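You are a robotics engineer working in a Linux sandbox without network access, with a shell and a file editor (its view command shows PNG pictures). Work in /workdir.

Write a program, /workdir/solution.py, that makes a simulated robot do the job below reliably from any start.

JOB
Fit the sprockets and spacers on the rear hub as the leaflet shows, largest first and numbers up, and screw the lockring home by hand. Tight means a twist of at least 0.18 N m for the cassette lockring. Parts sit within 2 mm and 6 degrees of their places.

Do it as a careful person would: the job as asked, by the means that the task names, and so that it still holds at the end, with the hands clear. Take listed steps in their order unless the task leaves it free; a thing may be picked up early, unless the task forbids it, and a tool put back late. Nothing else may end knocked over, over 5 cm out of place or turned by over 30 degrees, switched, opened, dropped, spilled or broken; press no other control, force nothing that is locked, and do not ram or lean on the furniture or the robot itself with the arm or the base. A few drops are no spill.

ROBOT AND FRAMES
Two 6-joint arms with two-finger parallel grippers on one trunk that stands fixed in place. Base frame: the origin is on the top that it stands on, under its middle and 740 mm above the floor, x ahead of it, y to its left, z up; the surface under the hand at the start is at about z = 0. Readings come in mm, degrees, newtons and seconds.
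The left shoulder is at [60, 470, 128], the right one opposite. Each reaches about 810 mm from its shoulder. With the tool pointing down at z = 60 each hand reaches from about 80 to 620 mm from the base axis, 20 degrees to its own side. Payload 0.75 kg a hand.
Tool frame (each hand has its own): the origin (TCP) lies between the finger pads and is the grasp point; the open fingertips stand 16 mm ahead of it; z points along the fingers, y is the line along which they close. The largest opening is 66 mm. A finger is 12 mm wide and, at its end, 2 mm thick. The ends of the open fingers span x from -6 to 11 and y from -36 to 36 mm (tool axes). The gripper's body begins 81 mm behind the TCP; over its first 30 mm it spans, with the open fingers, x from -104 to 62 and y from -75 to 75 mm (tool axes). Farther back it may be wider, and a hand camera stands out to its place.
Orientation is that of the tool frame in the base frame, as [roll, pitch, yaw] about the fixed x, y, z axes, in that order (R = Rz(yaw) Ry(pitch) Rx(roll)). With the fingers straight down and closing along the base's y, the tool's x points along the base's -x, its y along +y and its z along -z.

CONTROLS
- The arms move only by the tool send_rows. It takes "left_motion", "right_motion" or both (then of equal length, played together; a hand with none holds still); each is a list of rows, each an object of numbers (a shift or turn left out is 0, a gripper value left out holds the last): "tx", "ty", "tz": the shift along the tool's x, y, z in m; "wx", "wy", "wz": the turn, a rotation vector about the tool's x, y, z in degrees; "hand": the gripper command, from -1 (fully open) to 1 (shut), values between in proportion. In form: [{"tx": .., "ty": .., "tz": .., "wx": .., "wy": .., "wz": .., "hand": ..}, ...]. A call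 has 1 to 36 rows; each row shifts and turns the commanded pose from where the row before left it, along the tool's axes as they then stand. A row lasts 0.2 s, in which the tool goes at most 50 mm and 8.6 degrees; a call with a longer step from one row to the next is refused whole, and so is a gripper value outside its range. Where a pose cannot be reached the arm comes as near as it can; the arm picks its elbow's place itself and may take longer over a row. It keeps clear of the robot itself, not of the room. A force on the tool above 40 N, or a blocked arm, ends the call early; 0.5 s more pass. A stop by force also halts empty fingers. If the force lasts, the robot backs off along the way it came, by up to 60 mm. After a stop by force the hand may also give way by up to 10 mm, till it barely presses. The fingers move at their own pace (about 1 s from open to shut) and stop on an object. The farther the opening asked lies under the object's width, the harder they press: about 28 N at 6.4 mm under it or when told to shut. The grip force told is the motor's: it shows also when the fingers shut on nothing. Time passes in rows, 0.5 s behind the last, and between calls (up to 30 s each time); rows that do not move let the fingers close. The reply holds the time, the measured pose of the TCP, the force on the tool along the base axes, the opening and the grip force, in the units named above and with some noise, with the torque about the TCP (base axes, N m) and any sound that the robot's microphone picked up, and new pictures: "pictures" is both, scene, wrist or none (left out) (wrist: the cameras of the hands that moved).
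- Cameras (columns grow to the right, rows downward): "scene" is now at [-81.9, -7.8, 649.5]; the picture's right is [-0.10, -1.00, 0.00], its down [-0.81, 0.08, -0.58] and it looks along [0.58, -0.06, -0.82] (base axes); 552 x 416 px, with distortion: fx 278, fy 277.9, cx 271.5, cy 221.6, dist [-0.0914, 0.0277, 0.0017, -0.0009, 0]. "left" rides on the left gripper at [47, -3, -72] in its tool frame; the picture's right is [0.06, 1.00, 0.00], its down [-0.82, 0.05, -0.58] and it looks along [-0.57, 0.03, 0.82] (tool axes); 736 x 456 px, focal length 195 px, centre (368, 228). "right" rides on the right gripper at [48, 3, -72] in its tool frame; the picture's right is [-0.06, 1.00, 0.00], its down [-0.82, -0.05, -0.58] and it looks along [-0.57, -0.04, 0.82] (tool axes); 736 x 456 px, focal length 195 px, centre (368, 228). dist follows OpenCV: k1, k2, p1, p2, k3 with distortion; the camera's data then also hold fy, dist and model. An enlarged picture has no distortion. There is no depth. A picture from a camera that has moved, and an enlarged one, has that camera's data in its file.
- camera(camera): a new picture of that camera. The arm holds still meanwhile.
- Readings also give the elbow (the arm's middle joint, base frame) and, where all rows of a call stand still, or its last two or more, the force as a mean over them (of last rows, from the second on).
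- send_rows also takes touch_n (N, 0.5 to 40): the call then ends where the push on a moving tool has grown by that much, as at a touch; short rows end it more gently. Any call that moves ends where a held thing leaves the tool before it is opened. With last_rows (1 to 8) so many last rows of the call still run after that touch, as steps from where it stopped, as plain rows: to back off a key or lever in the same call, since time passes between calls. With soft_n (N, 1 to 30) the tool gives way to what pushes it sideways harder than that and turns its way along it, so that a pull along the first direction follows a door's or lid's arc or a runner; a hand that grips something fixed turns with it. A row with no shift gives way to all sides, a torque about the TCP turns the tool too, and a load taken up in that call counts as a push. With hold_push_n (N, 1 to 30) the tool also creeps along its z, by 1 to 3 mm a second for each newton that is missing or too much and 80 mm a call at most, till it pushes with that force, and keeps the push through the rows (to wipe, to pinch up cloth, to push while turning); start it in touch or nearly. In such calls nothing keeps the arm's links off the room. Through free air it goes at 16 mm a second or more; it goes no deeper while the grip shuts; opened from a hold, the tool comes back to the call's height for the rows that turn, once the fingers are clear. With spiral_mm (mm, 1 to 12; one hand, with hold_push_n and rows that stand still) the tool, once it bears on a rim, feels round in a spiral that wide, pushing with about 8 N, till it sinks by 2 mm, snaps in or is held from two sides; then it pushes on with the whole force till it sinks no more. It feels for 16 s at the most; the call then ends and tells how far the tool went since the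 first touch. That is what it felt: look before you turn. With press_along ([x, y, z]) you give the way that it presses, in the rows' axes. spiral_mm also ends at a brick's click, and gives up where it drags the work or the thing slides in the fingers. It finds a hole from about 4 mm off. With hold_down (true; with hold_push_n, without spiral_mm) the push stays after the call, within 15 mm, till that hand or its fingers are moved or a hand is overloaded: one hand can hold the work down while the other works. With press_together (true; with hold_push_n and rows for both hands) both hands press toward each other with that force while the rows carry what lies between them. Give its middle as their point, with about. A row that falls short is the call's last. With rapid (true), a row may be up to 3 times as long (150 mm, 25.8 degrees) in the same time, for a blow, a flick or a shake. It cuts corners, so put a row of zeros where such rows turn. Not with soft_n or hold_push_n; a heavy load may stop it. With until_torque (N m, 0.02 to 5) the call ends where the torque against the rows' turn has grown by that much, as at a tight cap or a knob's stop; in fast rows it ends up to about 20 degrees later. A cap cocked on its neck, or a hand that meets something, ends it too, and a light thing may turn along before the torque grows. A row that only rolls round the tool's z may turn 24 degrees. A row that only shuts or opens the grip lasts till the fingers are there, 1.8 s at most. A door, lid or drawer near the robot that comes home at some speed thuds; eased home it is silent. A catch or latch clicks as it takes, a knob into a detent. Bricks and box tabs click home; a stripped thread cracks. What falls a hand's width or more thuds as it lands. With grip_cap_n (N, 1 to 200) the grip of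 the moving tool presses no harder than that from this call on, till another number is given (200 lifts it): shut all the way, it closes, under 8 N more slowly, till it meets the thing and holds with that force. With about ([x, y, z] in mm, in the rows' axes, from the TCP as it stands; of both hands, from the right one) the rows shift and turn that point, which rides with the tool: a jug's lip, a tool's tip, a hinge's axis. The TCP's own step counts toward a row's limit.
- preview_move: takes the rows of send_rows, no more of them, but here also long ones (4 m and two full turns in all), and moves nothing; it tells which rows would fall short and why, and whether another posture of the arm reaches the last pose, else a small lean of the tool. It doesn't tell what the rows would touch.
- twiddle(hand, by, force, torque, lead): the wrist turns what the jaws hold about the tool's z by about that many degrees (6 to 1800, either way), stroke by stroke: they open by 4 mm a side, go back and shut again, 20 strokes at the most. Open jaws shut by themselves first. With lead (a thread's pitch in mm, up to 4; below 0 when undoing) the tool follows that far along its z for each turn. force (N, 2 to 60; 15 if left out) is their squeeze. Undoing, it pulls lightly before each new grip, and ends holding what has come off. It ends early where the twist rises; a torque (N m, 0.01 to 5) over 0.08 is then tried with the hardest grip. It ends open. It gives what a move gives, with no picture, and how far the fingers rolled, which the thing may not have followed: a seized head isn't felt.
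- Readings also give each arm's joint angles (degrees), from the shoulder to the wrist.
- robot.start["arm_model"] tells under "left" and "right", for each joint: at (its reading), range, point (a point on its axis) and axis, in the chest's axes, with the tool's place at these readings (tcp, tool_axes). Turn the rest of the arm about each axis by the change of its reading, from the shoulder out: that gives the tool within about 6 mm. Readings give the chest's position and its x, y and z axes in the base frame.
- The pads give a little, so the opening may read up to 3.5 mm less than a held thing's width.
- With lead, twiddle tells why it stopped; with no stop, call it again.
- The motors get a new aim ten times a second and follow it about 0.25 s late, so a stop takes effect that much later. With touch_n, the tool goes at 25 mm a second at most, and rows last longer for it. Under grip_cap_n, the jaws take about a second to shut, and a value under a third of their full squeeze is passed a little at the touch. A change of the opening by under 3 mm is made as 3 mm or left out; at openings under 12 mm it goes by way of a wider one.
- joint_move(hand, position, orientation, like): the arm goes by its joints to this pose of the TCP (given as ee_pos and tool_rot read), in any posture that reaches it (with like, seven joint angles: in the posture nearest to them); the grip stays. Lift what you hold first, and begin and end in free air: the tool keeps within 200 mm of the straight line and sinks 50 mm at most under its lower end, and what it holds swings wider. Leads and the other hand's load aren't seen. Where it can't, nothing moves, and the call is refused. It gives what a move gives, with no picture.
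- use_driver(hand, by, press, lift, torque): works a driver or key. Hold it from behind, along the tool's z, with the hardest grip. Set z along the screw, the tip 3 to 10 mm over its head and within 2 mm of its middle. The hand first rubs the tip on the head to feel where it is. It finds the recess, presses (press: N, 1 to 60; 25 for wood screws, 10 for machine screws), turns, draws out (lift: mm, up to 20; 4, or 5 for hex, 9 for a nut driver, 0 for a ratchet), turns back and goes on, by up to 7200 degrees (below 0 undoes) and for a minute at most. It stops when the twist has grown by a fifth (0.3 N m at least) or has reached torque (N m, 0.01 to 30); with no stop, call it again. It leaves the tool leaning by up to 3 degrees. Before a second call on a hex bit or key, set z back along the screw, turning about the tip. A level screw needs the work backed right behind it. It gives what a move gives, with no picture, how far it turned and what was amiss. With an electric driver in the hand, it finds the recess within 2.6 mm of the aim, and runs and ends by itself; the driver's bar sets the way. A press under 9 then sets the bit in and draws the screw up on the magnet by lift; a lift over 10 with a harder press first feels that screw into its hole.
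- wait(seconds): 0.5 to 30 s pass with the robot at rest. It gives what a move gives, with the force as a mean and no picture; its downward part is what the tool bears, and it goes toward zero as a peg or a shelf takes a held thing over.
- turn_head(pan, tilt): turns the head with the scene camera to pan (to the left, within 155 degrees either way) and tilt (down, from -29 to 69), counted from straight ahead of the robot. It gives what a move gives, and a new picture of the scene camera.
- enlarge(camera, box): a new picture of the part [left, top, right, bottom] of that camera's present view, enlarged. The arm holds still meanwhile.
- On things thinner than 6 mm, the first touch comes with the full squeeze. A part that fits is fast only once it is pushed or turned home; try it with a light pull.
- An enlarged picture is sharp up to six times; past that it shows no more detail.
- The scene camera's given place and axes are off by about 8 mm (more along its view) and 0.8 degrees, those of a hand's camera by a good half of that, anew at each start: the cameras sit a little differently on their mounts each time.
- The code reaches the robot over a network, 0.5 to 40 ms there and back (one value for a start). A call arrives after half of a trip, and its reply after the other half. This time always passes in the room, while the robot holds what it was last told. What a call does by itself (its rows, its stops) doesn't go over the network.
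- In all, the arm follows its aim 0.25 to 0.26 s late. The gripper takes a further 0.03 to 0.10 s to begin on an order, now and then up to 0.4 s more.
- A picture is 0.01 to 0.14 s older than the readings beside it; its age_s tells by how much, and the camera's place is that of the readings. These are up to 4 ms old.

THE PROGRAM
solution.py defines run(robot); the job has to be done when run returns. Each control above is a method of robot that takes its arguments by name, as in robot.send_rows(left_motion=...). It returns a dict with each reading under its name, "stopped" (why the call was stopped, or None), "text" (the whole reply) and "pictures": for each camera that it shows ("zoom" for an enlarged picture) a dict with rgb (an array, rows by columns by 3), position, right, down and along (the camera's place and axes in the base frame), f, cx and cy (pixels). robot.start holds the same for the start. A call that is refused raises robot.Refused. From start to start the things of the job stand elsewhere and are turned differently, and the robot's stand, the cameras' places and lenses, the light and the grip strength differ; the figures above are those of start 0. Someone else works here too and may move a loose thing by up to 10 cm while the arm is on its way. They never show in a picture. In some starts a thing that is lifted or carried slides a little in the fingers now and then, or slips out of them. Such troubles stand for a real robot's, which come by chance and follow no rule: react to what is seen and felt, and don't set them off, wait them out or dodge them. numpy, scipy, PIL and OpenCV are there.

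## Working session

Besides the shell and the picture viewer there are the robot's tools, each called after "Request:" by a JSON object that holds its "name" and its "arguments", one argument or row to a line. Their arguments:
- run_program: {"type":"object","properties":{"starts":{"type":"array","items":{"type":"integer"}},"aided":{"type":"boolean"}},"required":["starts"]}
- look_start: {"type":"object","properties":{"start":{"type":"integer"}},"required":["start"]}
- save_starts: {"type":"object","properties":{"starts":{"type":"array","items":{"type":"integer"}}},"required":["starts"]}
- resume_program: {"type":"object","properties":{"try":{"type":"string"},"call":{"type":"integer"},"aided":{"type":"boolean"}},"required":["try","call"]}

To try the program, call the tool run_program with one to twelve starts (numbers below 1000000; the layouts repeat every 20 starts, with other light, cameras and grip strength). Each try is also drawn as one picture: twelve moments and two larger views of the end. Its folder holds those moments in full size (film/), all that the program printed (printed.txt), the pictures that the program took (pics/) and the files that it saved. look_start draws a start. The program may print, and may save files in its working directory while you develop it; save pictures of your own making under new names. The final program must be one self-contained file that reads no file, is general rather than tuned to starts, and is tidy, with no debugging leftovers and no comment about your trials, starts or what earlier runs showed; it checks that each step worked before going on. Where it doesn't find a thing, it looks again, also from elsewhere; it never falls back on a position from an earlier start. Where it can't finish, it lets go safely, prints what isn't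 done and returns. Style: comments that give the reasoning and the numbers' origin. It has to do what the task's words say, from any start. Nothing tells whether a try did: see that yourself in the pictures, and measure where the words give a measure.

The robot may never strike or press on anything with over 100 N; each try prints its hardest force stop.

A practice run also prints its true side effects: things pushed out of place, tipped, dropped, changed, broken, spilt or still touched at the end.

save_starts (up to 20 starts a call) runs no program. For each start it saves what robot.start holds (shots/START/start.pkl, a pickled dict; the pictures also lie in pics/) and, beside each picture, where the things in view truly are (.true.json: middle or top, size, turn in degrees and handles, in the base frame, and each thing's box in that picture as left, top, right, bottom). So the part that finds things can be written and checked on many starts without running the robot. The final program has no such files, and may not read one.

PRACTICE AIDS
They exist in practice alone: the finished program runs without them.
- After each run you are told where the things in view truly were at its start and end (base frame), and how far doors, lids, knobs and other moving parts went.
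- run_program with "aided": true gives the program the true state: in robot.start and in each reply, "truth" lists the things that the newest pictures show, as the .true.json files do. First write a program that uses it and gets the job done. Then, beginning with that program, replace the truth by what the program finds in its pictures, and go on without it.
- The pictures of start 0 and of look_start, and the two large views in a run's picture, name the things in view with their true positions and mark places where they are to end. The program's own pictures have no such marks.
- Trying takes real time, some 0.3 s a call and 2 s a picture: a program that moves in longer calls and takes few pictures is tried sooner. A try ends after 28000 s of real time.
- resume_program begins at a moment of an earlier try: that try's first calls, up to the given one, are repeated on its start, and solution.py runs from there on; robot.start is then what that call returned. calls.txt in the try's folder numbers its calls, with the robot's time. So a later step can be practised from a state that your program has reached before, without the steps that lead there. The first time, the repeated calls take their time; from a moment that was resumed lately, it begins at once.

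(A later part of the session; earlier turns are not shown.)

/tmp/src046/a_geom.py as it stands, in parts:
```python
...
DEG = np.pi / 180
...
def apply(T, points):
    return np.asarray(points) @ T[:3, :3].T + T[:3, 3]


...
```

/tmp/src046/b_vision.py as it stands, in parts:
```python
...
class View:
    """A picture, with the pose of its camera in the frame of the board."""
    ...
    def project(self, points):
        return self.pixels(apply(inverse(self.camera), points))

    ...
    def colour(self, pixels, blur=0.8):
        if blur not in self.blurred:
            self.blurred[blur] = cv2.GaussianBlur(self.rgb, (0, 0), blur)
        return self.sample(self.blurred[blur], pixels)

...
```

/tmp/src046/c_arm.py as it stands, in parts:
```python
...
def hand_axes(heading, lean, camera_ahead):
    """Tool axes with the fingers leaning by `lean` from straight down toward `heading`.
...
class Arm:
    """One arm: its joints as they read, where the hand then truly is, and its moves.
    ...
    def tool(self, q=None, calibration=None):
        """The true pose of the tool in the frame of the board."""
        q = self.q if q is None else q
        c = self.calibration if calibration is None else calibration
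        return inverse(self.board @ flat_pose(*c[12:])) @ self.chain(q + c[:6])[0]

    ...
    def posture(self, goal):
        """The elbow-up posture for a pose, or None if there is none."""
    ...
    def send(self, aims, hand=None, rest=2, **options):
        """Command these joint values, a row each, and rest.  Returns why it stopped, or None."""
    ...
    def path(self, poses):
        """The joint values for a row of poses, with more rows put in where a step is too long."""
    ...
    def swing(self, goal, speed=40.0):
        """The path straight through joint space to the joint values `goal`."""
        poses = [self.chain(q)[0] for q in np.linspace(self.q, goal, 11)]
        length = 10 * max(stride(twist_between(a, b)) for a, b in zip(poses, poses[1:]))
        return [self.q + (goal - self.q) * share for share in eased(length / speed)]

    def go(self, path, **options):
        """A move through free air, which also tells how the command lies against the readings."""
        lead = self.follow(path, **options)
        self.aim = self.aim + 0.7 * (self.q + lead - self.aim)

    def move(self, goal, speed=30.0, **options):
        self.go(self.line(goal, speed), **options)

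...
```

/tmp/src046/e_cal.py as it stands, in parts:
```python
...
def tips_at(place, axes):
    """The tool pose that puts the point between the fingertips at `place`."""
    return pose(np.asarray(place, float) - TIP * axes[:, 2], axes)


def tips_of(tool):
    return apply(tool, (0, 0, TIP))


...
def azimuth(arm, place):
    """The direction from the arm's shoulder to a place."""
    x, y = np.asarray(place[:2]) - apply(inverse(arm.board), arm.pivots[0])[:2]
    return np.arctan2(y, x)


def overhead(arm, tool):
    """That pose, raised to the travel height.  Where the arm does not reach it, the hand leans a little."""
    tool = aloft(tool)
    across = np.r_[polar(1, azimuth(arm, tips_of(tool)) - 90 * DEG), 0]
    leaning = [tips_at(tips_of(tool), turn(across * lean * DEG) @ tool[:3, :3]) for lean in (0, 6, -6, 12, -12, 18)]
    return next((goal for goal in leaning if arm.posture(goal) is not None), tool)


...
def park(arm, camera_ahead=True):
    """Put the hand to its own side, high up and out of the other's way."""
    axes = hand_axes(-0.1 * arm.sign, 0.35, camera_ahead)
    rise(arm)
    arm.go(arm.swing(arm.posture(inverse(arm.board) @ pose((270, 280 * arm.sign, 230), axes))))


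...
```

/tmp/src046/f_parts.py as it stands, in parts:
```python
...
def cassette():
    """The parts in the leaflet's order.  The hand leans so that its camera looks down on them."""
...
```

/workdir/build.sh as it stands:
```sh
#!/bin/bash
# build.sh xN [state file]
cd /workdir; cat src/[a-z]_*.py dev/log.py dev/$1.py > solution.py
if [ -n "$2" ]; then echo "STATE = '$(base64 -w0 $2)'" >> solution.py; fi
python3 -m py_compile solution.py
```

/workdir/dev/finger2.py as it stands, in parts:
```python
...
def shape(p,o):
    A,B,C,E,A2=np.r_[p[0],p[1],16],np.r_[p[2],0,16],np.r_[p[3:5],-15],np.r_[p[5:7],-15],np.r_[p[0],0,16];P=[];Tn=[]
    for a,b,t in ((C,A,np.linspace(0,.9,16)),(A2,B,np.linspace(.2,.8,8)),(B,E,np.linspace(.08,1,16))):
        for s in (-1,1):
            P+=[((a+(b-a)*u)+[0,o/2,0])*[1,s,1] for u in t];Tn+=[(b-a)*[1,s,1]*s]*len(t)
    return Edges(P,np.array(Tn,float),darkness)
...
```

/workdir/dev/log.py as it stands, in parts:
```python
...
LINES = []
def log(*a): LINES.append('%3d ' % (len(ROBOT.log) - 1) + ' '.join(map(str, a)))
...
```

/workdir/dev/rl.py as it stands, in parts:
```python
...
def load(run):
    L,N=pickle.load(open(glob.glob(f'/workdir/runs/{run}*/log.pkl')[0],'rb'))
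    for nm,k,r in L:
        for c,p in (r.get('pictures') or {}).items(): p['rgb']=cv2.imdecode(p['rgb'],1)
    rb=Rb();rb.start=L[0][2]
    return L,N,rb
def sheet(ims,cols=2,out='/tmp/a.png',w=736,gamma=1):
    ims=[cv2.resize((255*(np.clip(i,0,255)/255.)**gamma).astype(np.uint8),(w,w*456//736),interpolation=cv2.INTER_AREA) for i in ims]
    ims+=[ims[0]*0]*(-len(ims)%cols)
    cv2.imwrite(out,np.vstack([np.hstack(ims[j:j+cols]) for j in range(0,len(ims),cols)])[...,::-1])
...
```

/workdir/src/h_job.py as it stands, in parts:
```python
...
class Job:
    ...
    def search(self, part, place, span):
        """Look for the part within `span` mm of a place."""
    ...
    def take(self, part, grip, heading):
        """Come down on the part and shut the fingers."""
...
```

Request:
{"name": "run_program", "arguments": {
  "starts": [36,33],
  "aided": true
}}

```text
start 36: the program ran to its end; ended at 463 s after 332 calls; force stops 0; side effects: none; picture: runs/049_start36/film.png
truly, at the start (base frame, mm): sprocket cluster middle [385.0, 195.0, 54.0], turned -90.0 degrees; spacer ring middle [260.0, 245.0, 50.0], turned -90.0 degrees; seventeen-tooth sprocket middle [400.0, -195.0, 49.0], turned -90.0 degrees; spacer ring middle [260.0, 177.0, 50.0], turned -90.0 degrees; fifteen-tooth sprocket middle [275.0, -95.0, 49.0], turned -90.0 degrees; spacer ring middle [260.0, 109.0, 50.0], turned -90.0 degrees; thirteen-tooth sprocket middle [395.0, -90.0, 49.0], turned -90.0 degrees; collared sprocket middle [275.0, -190.0, 51.0], turned -90.0 degrees; cassette lockring middle [258.0, 20.0, 37.0], turned -90.0 degrees; rear hub middle [370.0, 20.0, 92.0], turned -90.0 degrees; cassette work board middle [340.0, 20.0, 26.0], turned -90.0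 degrees; cassette leaflet middle [609.0, 47.0, 133.0], turned -85.0 degrees
truly, at the end (base frame, mm): sprocket cluster middle [385.0, 195.0, 54.0], turned -90.0 degrees; spacer ring middle [260.0, 245.0, 50.0], turned -90.0 degrees; seventeen-tooth sprocket middle [400.0, -195.0, 49.0], turned -90.0 degrees; spacer ring middle [260.0, 177.0, 50.0], turned -90.0 degrees; fifteen-tooth sprocket middle [275.0, -95.0, 49.0], turned -90.0 degrees; spacer ring middle [260.0, 109.0, 50.0], turned -90.0 degrees; thirteen-tooth sprocket middle [395.0, -90.0, 49.0], turned -90.0 degrees; collared sprocket middle [275.0, -190.0, 51.0], turned -90.0 degrees; cassette lockring middle [258.0, 20.0, 37.0], turned -90.0 degrees; rear hub middle [370.0, 20.0, 92.0], turned -90.0 degrees; cassette work board middle [340.0, 20.0, 26.0], turned -90.0 degrees
  2 q [ 39.99  44.35  31.4    0.04 104.26  74.95]
 38 old       z [3.48 4.07 4.12 2.86 2.96] xy [0.69 0.91 0.54 0.52 0.56] ang 0.4
 74 trim      z [4.21 5.47 3.4  2.37 2.64] xy [0.48 0.74 0.69 0.81 0.76] ang 0.0
110 trim-half z [4.15 4.51 4.06 2.51 2.66] xy [0.76 0.58 0.49 0.27 0.37] ang 0.3
112 q [56.3  14.6  78.75  0.04 86.65 74.94]
148 old       z [2.3  0.8  0.75 0.64 0.65] xy [0.79 0.49 0.53 0.49 0.47] ang 0.2
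184 trim      z [1.83 0.67 0.53 0.39 0.38] xy [0.93 0.37 0.46 0.64 0.66] ang 0.3
220 trim-half z [2.48 0.72 0.74 0.72 0.7 ] xy [0.8  0.62 0.62 0.51 0.43] ang 0.3
223 q [  77.63  -18.71  134.56  -28.79   49.38 -112.87]
259 old       z [0.35 0.95 1.02 0.95 0.89] xy [0.77 0.79 0.87 0.85 0.8 ] ang 0.1
295 trim      z [0.66 1.12 0.93 0.74 0.7 ] xy [1.01 0.93 0.83 1.03 1.02] ang 0.5
331 trim-half z [0.56 0.92 0.83 0.58 0.43] xy [0.71 1.05 0.74 0.74 0.72] ang 0.4
332 DONE

start 33: the program ran to its end; ended at 463 s after 332 calls; force stops 0; side effects: none; picture: runs/049_start33/film.png
truly, at the start (base frame, mm): sprocket cluster middle [285.0, 195.0, 54.0], turned -90.0 degrees; spacer ring middle [160.0, 245.0, 50.0], turned -90.0 degrees; seventeen-tooth sprocket middle [300.0, -195.0, 49.0], turned -90.0 degrees; spacer ring middle [160.0, 177.0, 50.0], turned -90.0 degrees; fifteen-tooth sprocket middle [175.0, -95.0, 49.0], turned -90.0 degrees; spacer ring middle [160.0, 109.0, 50.0], turned -90.0 degrees; thirteen-tooth sprocket middle [295.0, -90.0, 49.0], turned -90.0 degrees; collared sprocket middle [175.0, -190.0, 51.0], turned -90.0 degrees; cassette lockring middle [158.0, 20.0, 37.0], turned -90.0 degrees; rear hub middle [270.0, 20.0, 92.0], turned -90.0 degrees; cassette work board middle [240.0, 20.0, 26.0], turned -90.0 degrees; cassette leaflet middle [517.0, -67.0, 133.0], turned -91.0 degrees
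truly, at the end (base frame, mm): sprocket cluster middle [285.0, 195.0, 54.0], turned -90.0 degrees; spacer ring middle [160.0, 245.0, 50.0], turned -90.0 degrees; seventeen-tooth sprocket middle [300.0, -195.0, 49.0], turned -90.0 degrees; spacer ring middle [160.0, 177.0, 50.0], turned -90.0 degrees; fifteen-tooth sprocket middle [175.0, -95.0, 49.0], turned -90.0 degrees; spacer ring middle [160.0, 109.0, 50.0], turned -90.0 degrees; thirteen-tooth sprocket middle [295.0, -90.0, 49.0], turned -90.0 degrees; collared sprocket middle [175.0, -190.0, 51.0], turned -90.0 degrees; cassette lockring middle [158.0, 20.0, 37.0], turned -90.0 degrees; rear hub middle [270.0, 20.0, 92.0], turned -90.0 degrees; cassette work board middle [240.0, 20.0, 26.0], turned -90.0 degrees; cassette leaflet middle [517.0, -67.0, 133.0], turned -91.0 degrees; spares tin middle [560.0, -465.0, 28.0], turned -96.0 degrees
truly, parts that move: garage door second panel turns from -150 (shut) to 150 (open) degrees: -0 at the start, -0 to -0 on the way, -0 at the end
  2 q [ 39.99  44.4   31.31   0.04 104.29  74.95]
 38 old       z [2.77 1.71 3.29 2.01 1.93] xy [0.87 0.64 0.76 0.72 0.72] ang 0.1
 74 trim      z [3.77 5.9  1.97 3.97 4.19] xy [1.34 0.8  0.74 0.71 0.64] ang 0.5
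110 trim-half z [3.49 5.36 4.37 5.13 4.84] xy [0.94 0.85 0.76 0.74 0.83] ang 0.8
112 q [56.29 14.61 78.74  0.04 86.65 74.94]
148 old       z [2.15 0.72 1.14 0.9  0.65] xy [0.87 0.84 0.94 0.93 0.93] ang 0.3
184 trim      z [2.05 0.63 1.02 0.95 0.85] xy [1.41 0.9  0.6  0.86 0.76] ang 0.3
220 trim-half z [2.26 0.94 0.67 0.89 0.99] xy [1.28 0.85 0.48 0.41 0.34] ang 0.5
223 q [  77.6   -18.73  134.58  -28.79   49.38 -112.89]
259 old       z [0.79 1.74 1.79 1.94 1.93] xy [1.33 0.77 1.01 1.15 1.04] ang 0.6
295 trim      z [0.73 0.92 0.9  0.51 0.41] xy [1.51 0.72 0.92 0.55 0.64] ang 0.4
331 trim-half z [1.59 1.16 1.02 0.82 0.62] xy [1.59 1.27 0.9  0.9  0.72] ang 0.6
332 DONE
```

```bash
cd /workdir && cat > dev/x23.py <<'EOF'
def experiment(robot):
    arm = Arm(robot, 'left'); r = Arm(robot, 'right'); park(r, False)
    place = (476, 121, 159); goal = tips_at(place, hand_axes(azimuth(arm, place) + 75 * DEG, 0, False))
    arm.go(arm.swing(arm.posture(overhead(arm, goal)))); arm.move(goal)
    def show(t):
        z0 = tips_of(arm.tool())[2]; q0 = arm.q / DEG
        arm.take(robot.wait(seconds=1.5))
        log(t, 'z %.1f %.1f' % (z0 - 159, tips_of(arm.tool())[2] - 159), q0[[1, 2, 4]], (arm.q / DEG)[[1, 2, 4]], 'aim', (arm.aim / DEG)[[1, 2, 4]], arm.force[1:])
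    show('arrive')
    for d in [-.2] * 5 + [.2] * 8 + [-.2] * 3:
        arm.send([arm.aim + np.array([0, 0, d, 0, -d, 0]) * DEG]); show('elbow %+.1f' % d)
    for l in LINES: print(l)
EOF
./build.sh x23
```

```text
(no output)
```

Request:
{"name": "run_program", "arguments": {
  "starts": [33],
  "aided": true
}}

```text
start 33: the program ran to its end; ended at 59 s after 36 calls; force stops 0; side effects: none; picture: runs/050_start33/film.png
truly, at the start (base frame, mm): sprocket cluster middle [285.0, 195.0, 54.0], turned -90.0 degrees; spacer ring middle [160.0, 245.0, 50.0], turned -90.0 degrees; seventeen-tooth sprocket middle [300.0, -195.0, 49.0], turned -90.0 degrees; spacer ring middle [160.0, 177.0, 50.0], turned -90.0 degrees; fifteen-tooth sprocket middle [175.0, -95.0, 49.0], turned -90.0 degrees; spacer ring middle [160.0, 109.0, 50.0], turned -90.0 degrees; thirteen-tooth sprocket middle [295.0, -90.0, 49.0], turned -90.0 degrees; collared sprocket middle [175.0, -190.0, 51.0], turned -90.0 degrees; cassette lockring middle [158.0, 20.0, 37.0], turned -90.0 degrees; rear hub middle [270.0, 20.0, 92.0], turned -90.0 degrees; cassette work board middle [240.0, 20.0, 26.0], turned -90.0 degrees; cassette leaflet middle [517.0, -67.0, 133.0], turned -91.0 degrees
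truly, at the end (base frame, mm): sprocket cluster middle [285.0, 195.0, 54.0], turned -90.0 degrees; spacer ring middle [160.0, 245.0, 50.0], turned -90.0 degrees; seventeen-tooth sprocket middle [300.0, -195.0, 49.0], turned -90.0 degrees; spacer ring middle [160.0, 177.0, 50.0], turned -90.0 degrees; fifteen-tooth sprocket middle [175.0, -95.0, 49.0], turned -90.0 degrees; spacer ring middle [160.0, 109.0, 50.0], turned -90.0 degrees; thirteen-tooth sprocket middle [295.0, -90.0, 49.0], turned -90.0 degrees; collared sprocket middle [175.0, -190.0, 51.0], turned -90.0 degrees; cassette lockring middle [158.0, 20.0, 37.0], turned -90.0 degrees; cassette leaflet middle [517.0, -67.0, 133.0], turned -91.0 degrees; rear hub middle [270.0, 20.0, 92.0], turned -90.0 degrees; cassette work board middle [240.0, 20.0, 26.0], turned -90.0 degrees; spares tin middle [560.0, -465.0, 28.0], turned -96.0 degrees; abrasives box middle [560.0, 505.0, 35.0], turned -86.0 degrees; garage door second panel middle [734.0, 450.0, 45.0], turned to -0.0 degrees (shut -150.0, open 150.0)
truly, parts that move: garage door second panel turns from -150 (shut) to 150 (open) degrees: -0 at the start, -0 to -0 on the way, -0 at the end
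  4 arrive z -0.8 -0.7 [ 43.94  32.33 103.69] [ 43.86  32.47 103.53] aim [ 44.68  31.74 103.97] [ 8.  -3.4]
  6 elbow -0.2 z -0.0 0.1 [ 43.92  32.21 103.73] [ 44.01  32.03 103.82] aim [ 44.68  31.54 104.17] [ 8.4 -4. ]
  8 elbow -0.2 z 0.2 0.2 [ 44.09  31.86 103.91] [ 44.09  31.86 103.91] aim [ 44.68  31.34 104.37] [ 5.2 -2.2]
 10 elbow -0.2 z 0.2 0.1 [ 44.13  31.79 103.94] [ 44.08  31.9  103.88] aim [ 44.68  31.14 104.57] [ 2.  -1.1]
 12 elbow -0.2 z 0.1 0.3 [ 44.16  31.75 104.24] [ 44.05  31.92 104.09] aim [ 44.68  30.94 104.77] [ 5.9 -3.6]
 14 elbow -0.2 z 0.4 0.2 [ 44.14  31.73 104.18] [ 44.24  31.57 104.34] aim [ 44.68  30.74 104.97] [-4.2  2.9]
 16 elbow +0.2 z 0.0 -0.2 [ 44.26  31.58 104.31] [ 44.23  31.67 104.25] aim [ 44.68  30.94 104.77] [-5.1  3.5]
 18 elbow +0.2 z -3.0 -3.1 [ 44.19  32.3  103.76] [ 44.28  32.16 103.91] aim [ 44.68  31.14 104.57] [-5.9  3.5]
 20 elbow +0.2 z -2.6 -2.5 [ 44.2   32.2  103.84] [ 44.13  32.31 103.71] aim [ 44.68  31.34 104.37] [ 5.9 -4.3]
 22 elbow +0.2 z -2.8 -3.0 [ 44.27  32.11 103.67] [ 44.38  31.94 103.83] aim [ 44.68  31.54 104.17] [-3.6  2.4]
 24 elbow +0.2 z -6.4 -6.5 [ 44.29  32.78 103.18] [ 44.38  32.64 103.33] aim [ 44.68  31.74 103.97] [-6.2  3.7]
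 26 elbow +0.2 z -6.6 -6.6 [ 44.36  32.68 103.3 ] [ 44.33  32.75 103.26] aim [ 44.68  31.94 103.77] [-5.5  1.8]
 28 elbow +0.2 z -6.4 -6.1 [ 44.22  32.91 103.12] [ 44.16  32.97 103.02] aim [ 44.68  32.14 103.57] [ 6.7 -3. ]
 30 elbow +0.2 z -5.9 -5.6 [ 44.18  32.89 103.08] [ 44.32  32.57 103.26] aim [ 44.68  32.34 103.37] [ 5.  -2.3]
 32 elbow -0.2 z -7.3 -7.4 [ 44.36  32.83 103.06] [ 44.31  32.94 103.  ] aim [ 44.68  32.14 103.57] [-5.8  2.6]
 34 elbow -0.2 z -7.4 -7.3 [ 44.28  33.   102.97] [ 44.25  33.03 102.97] aim [ 44.68  31.94 103.77] [-0.6  0.6]
 36 elbow -0.2 z -7.2 -7.0 [ 44.22  33.07 103.06] [ 44.24  32.99 103.11] aim [ 44.68  31.74 103.97] [-2.4  1.1]
 36 DONE
```

```bash
cd /workdir && cat dev/show.py && python3 - <<'EOF'
exec(open('/workdir/dev/rl.py').read())
L,N,rb=load('046_start36')
idx=[i for i,k,d in N if k=='fit' and d['tag']=='located']; print(idx)
ims=[L[i][2]['pictures']['zoom']['rgb'] for i in (115,266)]+[L[i][2]['pictures']['zoom']['rgb'] for i in idx if i>266][1:2]+[L[i][2]['pictures']['zoom']['rgb'] for i in idx if i>266][3:5]+[L[idx[0]][2]['pictures']['zoom']['rgb']]
sheet(ims,2,gamma=0.8)
EOF
```

```text
exec(open('/workdir/dev/rl.py').read())
L,N,rb=load(sys.argv[1])
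zs=[i for i,(nm,k,r) in enumerate(L) if 'zoom' in (r.get('pictures') or {})]
a=sys.argv[2]
sel=eval('zs[%s]'%a) if ':' in a else [int(x) for x in a.split(',')]
w=int(sys.argv[3]) if len(sys.argv)>3 else 500
ims=[]
for i in sel:
    for p in L[i][2]['pictures'].values():
        img=(255*(p['rgb']/255.)**.7).astype(np.uint8).copy()
        for j,t,k in N:
            if j==i and t=='fit': overlay(View(p,k['cam']),[Edges(P,A,None,W) for P,A,W in k['shape']],k['pose'],img,(255,0,255) if k['tag']=='hub' else (0,255,0))
        cv2.putText(img,str(i),(5,30),0,1,(255,0,0),2);ims.append(img)
sheet(ims,cols=min(len(ims),max(1,1500//w)),w=w)
[38, 62, 89, 115, 198, 266, 296, 321, 352, 382, 408, 437, 465, 486, 515]
```

View /tmp/a.png

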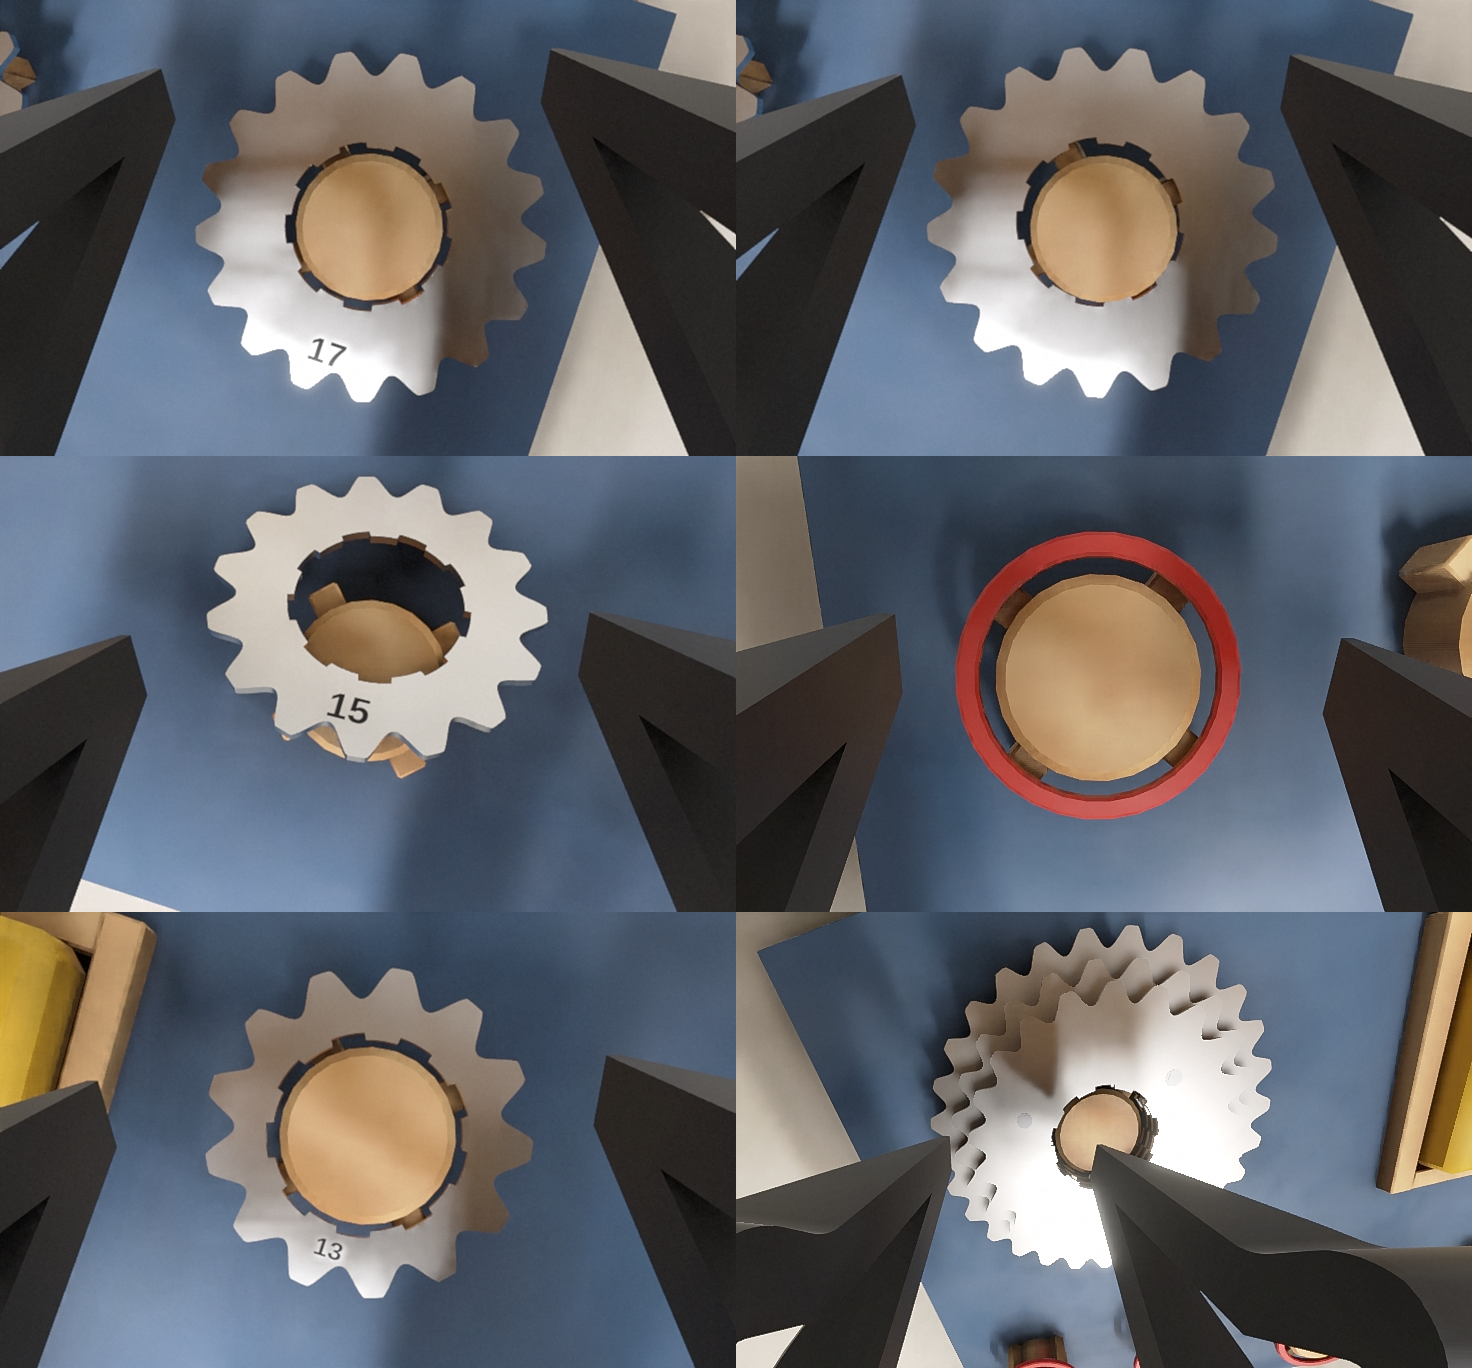

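```bash
cd /workdir && cat > dev/slides.py <<'EOF'
import sys,glob,re
import numpy as np
for d in sorted(sum([glob.glob(f'/workdir/runs/{r}*') for r in sys.argv[1:]],[])):
    try: T=open(d+'/lines.txt').read().split('\n')
    except: continue
    name='';prev='';out=[];n=0
    for l in T:
        w=l.split()
        if len(w)<2: continue
        if w[1] in('==','--'): name=w[2]
        if w[1]=='held' and prev in('grip:','attempt','held','taken') and 'moved' in l:
            m=np.array(re.search(r'moved \[([^\]]*)\]',l).group(1).split(),float); n+=1
            z=float(l.split('[')[1].split()[2])
            if z>53 and (np.abs(m[:3]).max()>1.3 or np.abs(m[3:5]).max()>5): out.append('%s@%s%s'%(name[:4],w[0],np.round(m,1)))
        if 'left the tool' in l: out.append('%s@%s OUT'%(name[:4],w[0]))
        if w[1]!='hub': prev=w[1]
    print(d[14:],n,*out,sep='  ')
EOF
python3 dev/slides.py 033 034 035 039 046 | sed 's/  */ /g'
```

```text
033_start20 21
033_start21 17
033_start23 3 clus@101 OUT clus@101 OUT
033_start26 4 clus@43[-0.6 0.1 -2.9 1.4 2.3 -0.3] spac@68[ 0.5 0.3 -1.4 -2.9 -5. -0. ] 17@95 OUT
033_start27 20 spac@81[-0.3 -0.1 0.5 -3.1 -6.3 -0. ]
033_start30 4 17@90 OUT
033_start31 4
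033_start35 12 spac@187 OUT spac@187 OUT
034_start26 11 @32[-7.2 -3.6 -4. 5.2 -8.3 -8. ]
034_start30 5
034_start31 8 @139[-1.3 -1. -1.2 2.9 -4.1 0.2]
034_start32 16
035_start23 11
035_start26 14 spro@64[-0.6 0.8 -2.7 3.6 2.2 -0.3] seco@153[-0. 0.4 0.5 -2.2 -5.8 -0. ] 15-t@183[-2.6 -0.8 -0.7 0.2 0.7 0.2] thir@227[-0.1 0.2 0.7 -2.3 -5. -0. ]
035_start30 19 13-t@249[ 2.4 1.4 -0.4 -0.4 0.1 0.1]
035_start35 1 spro@45[ 0. 0.3 -3.2 1. -1.2 0.4] spro@46 OUT
039_start22 18 firs@78[-0.4 0.1 0.2 -0.4 -7.5 0. ] seco@134[-0.2 0.4 -2.9 -0.5 -5.2 -0. ]
039_start23 21
039_start24 6 firs@79[ 0.4 -0.3 -0.7 1.8 5.2 -0. ] firs@83[-0.2 0. 1. -1. -8.5 0. ]
039_start26 12 17-t@103[-2.3 -1. -0.6 0.7 -0.6 -1.4] seco@134[ 0.1 0.5 0.5 -2.4 -5. 0. ] 15-t@251[-0.1 0.8 -2.2 -2.1 -0.3 0.5]
039_start29 18
039_start35 30 spro@50[ 0.1 0. -2.6 1.5 -2.6 0.3] 17-t@100[-1.1 0.1 1.8 3.2 0.4 1.4] thir@190[ 0.2 -0.2 -1.6 -1.2 -1.5 0. ] 13-t@218[-4.1 -1. 0.4 -0.6 0.9 0.2] lock@460[-0.2 -1. -1.5 -5.4 1.4 -0. ]
039_start41 18
039_start48 25 spro@50[ 0.4 -0.2 -1.3 -1.3 -2.9 2. ] firs@76[-0.1 0.1 -5.5 2.5 -3. -0. ]
046_start23 26
046_start24 18 firs@76[-0.2 0.4 -0.2 1.5 7.5 -0. ] firs@80[ -0.6 0.6 0.8 -0.3 -10.1 0. ] seco@138[-0.3 0.1 0.6 0.7 -5.8 0. ] lock@316[ 0. -0.2 -3.9 0.6 0.8 -1.1]
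046_start25 18 spro@46[ 1.4 -0.2 -0.9 -0.7 -3.7 2. ]
046_start26 20 seco@181[ 0.1 0.5 0.6 -2.6 -5.1 0. ] 15-t@210[-5. -2.2 -1. 0.8 1.3 0.4] thir@235[ 0.2 0.3 0.4 -3.2 -5.5 0. ]
046_start28 18 17-t@107[-2.5 -0.6 1.1 2.8 0.6 0.3]
046_start33 18
046_start35 20 seco@141[-0.1 0.4 -1.4 -1.1 -0.8 -0. ] 15-t@167[-7.6 -3.2 -0.8 0.2 0.2 0. ]
046_start36 31 spro@46[ 0.9 0.1 -5.1 2.6 -2.5 0.3] 17-t@127 OUT 17-t@192 OUT 17-t@226[ 2.8 -1.5 -0.8 0. -1. 4.4] 13-t@420[-1.6 -0.7 0.8 -0.8 -0. 0.2] lock@509[-0.1 -0.1 -4.8 -1. 0.4 0.1]
```

```bash
cd /workdir && cat > dev/faces.py <<'EOF'
exec(open('/workdir/dev/rl.py').read())
import os
P=cassette(); out=[]
for d in sorted(sum([glob.glob(f'/workdir/runs/{r}*') for r in ('033','035','038','039','046')],[])):
    L,N,rb=load(os.path.basename(d))
    for i,k,n in N:
        if k=='fit' and n['tag'] in('located','anyhow') and n['share']>0.6:
            part=[p for p in P if p.teeth and len(p.shape)==len(n['shape']) and p.shape[0].points.shape==n['shape'][0][0].shape]
            if part and 'zoom' in (L[i][2].get('pictures') or {}):
                pic=L[i][2]['pictures']['zoom']
                j=max(j for j in range(i) if 'left_opening' in L[j][2])
                out.append((os.path.basename(d),i,n['tag'],P.index(part[0]),pic,n['cam'],n['pose']))
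pickle.dump(out,open('/tmp/faces.pkl','wb')); print(len(out))
ims=[]
for idx in (0,2,4,6,7):
    sel=[o for o in out if o[3]==idx and o[2]=='located']; row=[]
    for o in sel[::max(1,len(sel)//8)][:8]:
        v=View(o[4],o[5]); p=P[idx]; g=np.linspace(-1,1,180)*p.radius
        x,y=np.meshgrid(g,-g); row.append(v.colour(v.project(apply(o[6],np.dstack([x,y,0*x+p.thickness])))))
    ims.append(np.hstack(row+[row[0]*0]*(8-len(row))))
cv2.imwrite('/tmp/a.png',np.vstack(ims)[...,::-1])
EOF
python3 dev/faces.py
```

```text
Traceback (most recent call last):
  File "/workdir/dev/faces.py", line 8, in <module>
    part=[p for p in P if p.teeth and len(p.shape)==len(n['shape']) and p.shape[0].points.shape==n['shape'][0][0].shape]
                                                        ~^^^^^^^^^
KeyError: 'shape'
```

```bash
cd /workdir && ls -la . src dev | head -100 && wc -l src/* && cat build.sh
```

```text
.:
total 136
drwxr-xr-x  11 agent agent  4096 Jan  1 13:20 .
drwxr-xr-x  22 root  root   4096 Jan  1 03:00 ..
drwxr-xr-x   2 agent agent  4096 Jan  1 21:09 __pycache__
-rwxr-xr-x   1 agent agent   214 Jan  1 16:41 build.sh
drwxr-xr-x   2 agent agent  4096 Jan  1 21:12 dev
drwxr-xr-x   2 agent agent  4096 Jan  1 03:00 pics
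drwxr-xr-x 110 agent agent  4096 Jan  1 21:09 runs
drwxr-xr-x  22 agent agent  4096 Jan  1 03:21 shots
-rw-r--r--   1 agent agent 87526 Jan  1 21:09 solution.py
drwxr-xr-x   2 agent agent  4096 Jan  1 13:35 src
drwxr-xr-x   2 agent agent  4096 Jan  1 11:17 src_028
drwxr-xr-x   2 agent agent  4096 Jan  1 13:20 src_033
drwxr-xr-x   3 agent agent  4096 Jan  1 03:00 start0

dev:
total 292
drwxr-xr-x  2 agent agent 4096 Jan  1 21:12 .
drwxr-xr-x 11 agent agent 4096 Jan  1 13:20 ..
-rw-r--r--  1 agent agent  582 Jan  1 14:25 att.py
-rw-r--r--  1 agent agent 6634 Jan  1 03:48 ba.py
-rw-r--r--  1 agent agent 2349 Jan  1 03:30 base.py
-rw-r--r--  1 agent agent 2758 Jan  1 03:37 base2.py
-rw-r--r--  1 agent agent  849 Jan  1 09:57 bias.py
-rw-r--r--  1 agent agent 3252 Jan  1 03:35 board0.py
-rw-r--r--  1 agent agent 3678 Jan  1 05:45 common.py
-rw-r--r--  1 agent agent 3326 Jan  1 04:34 dims.py
-rw-r--r--  1 agent agent  851 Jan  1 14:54 dump.py
-rw-r--r--  1 agent agent 1377 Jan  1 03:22 e1.py
-rw-r--r--  1 agent agent 1798 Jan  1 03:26 e2.py
-rw-r--r--  1 agent agent 3079 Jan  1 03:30 e3.py
-rw-r--r--  1 agent agent 3445 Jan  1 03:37 e4.py
-rw-r--r--  1 agent agent 1792 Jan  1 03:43 e5.py
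-rw-r--r--  1 agent agent  269 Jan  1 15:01 ed.py
-rw-r--r--  1 agent agent 1211 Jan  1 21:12 faces.py
-rw-r--r--  1 agent agent 3733 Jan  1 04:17 finger.py
-rw-r--r--  1 agent agent 2602 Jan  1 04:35 finger2.py
-rw-r--r--  1 agent agent 2614 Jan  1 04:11 fitarm.py
-rw-r--r--  1 agent agent  963 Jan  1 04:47 hubprof.py
-rw-r--r--  1 agent agent  710 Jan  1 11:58 inhand.py
-rw-r--r--  1 agent agent 1692 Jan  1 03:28 kin.py
-rw-r--r--  1 agent agent 3101 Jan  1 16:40 log.py
-rw-r--r--  1 agent agent  541 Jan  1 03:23 mont.py
-rw-r--r--  1 agent agent   36 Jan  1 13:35 none.py
-rw-r--r--  1 agent agent 1113 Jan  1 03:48 par.json
-rw-r--r--  1 agent agent  737 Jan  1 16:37 plot.py
-rw-r--r--  1 agent agent 1187 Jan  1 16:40 replay.py
-rw-r--r--  1 agent agent  771 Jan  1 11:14 res.py
-rw-r--r--  1 agent agent 1343 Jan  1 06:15 rl.py
-rw-r--r--  1 agent agent 1347 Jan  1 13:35 rl_old.py
-rw-r--r--  1 agent agent  706 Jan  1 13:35 show.py
-rw-r--r--  1 agent agent  825 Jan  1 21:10 slides.py
-rw-r--r--  1 agent agent  708 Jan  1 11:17 stat.py
-rw-r--r--  1 agent agent 2005 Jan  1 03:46 stations.py
-rw-r--r--  1 agent agent  671 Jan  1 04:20 t1.py
-rw-r--r--  1 agent agent  819 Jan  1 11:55 t17.py
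-rw-r--r--  1 agent agent  875 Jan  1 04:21 t2.py
-rw-r--r--  1 agent agent  999 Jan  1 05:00 t3.py
-rw-r--r--  1 agent agent  702 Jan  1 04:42 t4.py
-rw-r--r--  1 agent agent 2814 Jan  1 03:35 vis.py
-rw-r--r--  1 agent agent 1275 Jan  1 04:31 x1.py
-rw-r--r--  1 agent agent 5615 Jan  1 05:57 x10.py
-rw-r--r--  1 agent agent 6126 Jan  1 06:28 x11.py
-rw-r--r--  1 agent agent  591 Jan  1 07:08 x12.py
-rw-r--r--  1 agent agent  185 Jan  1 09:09 x13.py
-rw-r--r--  1 agent agent 4381 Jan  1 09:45 x14.py
-rw-r--r--  1 agent agent 3377 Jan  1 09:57 x15.py
-rw-r--r--  1 agent agent 2909 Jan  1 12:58 x16.py
-rw-r--r--  1 agent agent 1522 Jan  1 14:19 x17.py
-rw-r--r--  1 agent agent  740 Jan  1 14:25 x18.py
-rw-r--r--  1 agent agent 2051 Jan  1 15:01 x19.py
-rw-r--r--  1 agent agent 1670 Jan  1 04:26 x2.py
-rw-r--r--  1 agent agent 1566 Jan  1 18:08 x20.py
-rw-r--r--  1 agent agent  171 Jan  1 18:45 x21.py
-rw-r--r--  1 agent agent 1891 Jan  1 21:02 x22.py
-rw-r--r--  1 agent agent  732 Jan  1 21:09 x23.py
-rw-r--r--  1 agent agent  392 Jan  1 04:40 x3.py
-rw-r--r--  1 agent agent 2151 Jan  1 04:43 x4.py
-rw-r--r--  1 agent agent 1377 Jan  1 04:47 x5.py
-rw-r--r--  1 agent agent 1641 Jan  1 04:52 x6.py
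-rw-r--r--  1 agent agent 5040 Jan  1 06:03 x7.py
-rw-r--r--  1 agent agent 5320 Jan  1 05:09 x8.py
-rw-r--r--  1 agent agent 5571 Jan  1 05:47 x9.py

src:
total 108
drwxr-xr-x  2 agent agent  4096 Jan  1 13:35 .
drwxr-xr-x 11 agent agent  4096 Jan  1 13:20 ..
-rw-r--r--  1 agent agent  1858 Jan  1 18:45 a_geom.py
-rw-r--r--  1 agent agent  9450 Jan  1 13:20 b_vision.py
-rw-r--r--  1 agent agent 13107 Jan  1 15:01 c_arm.py
-rw-r--r--  1 agent agent  5189 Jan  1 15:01 d_models.py
-rw-r--r--  1 agent agent  5535 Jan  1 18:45 e_cal.py
-rw-r--r--  1 agent agent  9345 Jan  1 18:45 f_parts.py
-rw-r--r--  1 agent agent  7431 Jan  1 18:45 g_see.py
-rw-r--r--  1 agent agent 31778 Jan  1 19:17 h_job.py
   83 src/a_geom.py
  206 src/b_vision.py
  276 src/c_arm.py
   99 src/d_models.py
  131 src/e_cal.py
  177 src/f_parts.py
  144 src/g_see.py
  635 src/h_job.py
 1751 total
#!/bin/bash
# build.sh xN [state file]
cd /workdir; cat src/[a-z]_*.py dev/log.py dev/$1.py > solution.py
if [ -n "$2" ]; then echo "STATE = '$(base64 -w0 $2)'" >> solution.py; fi
python3 -m py_compile solution.py
```

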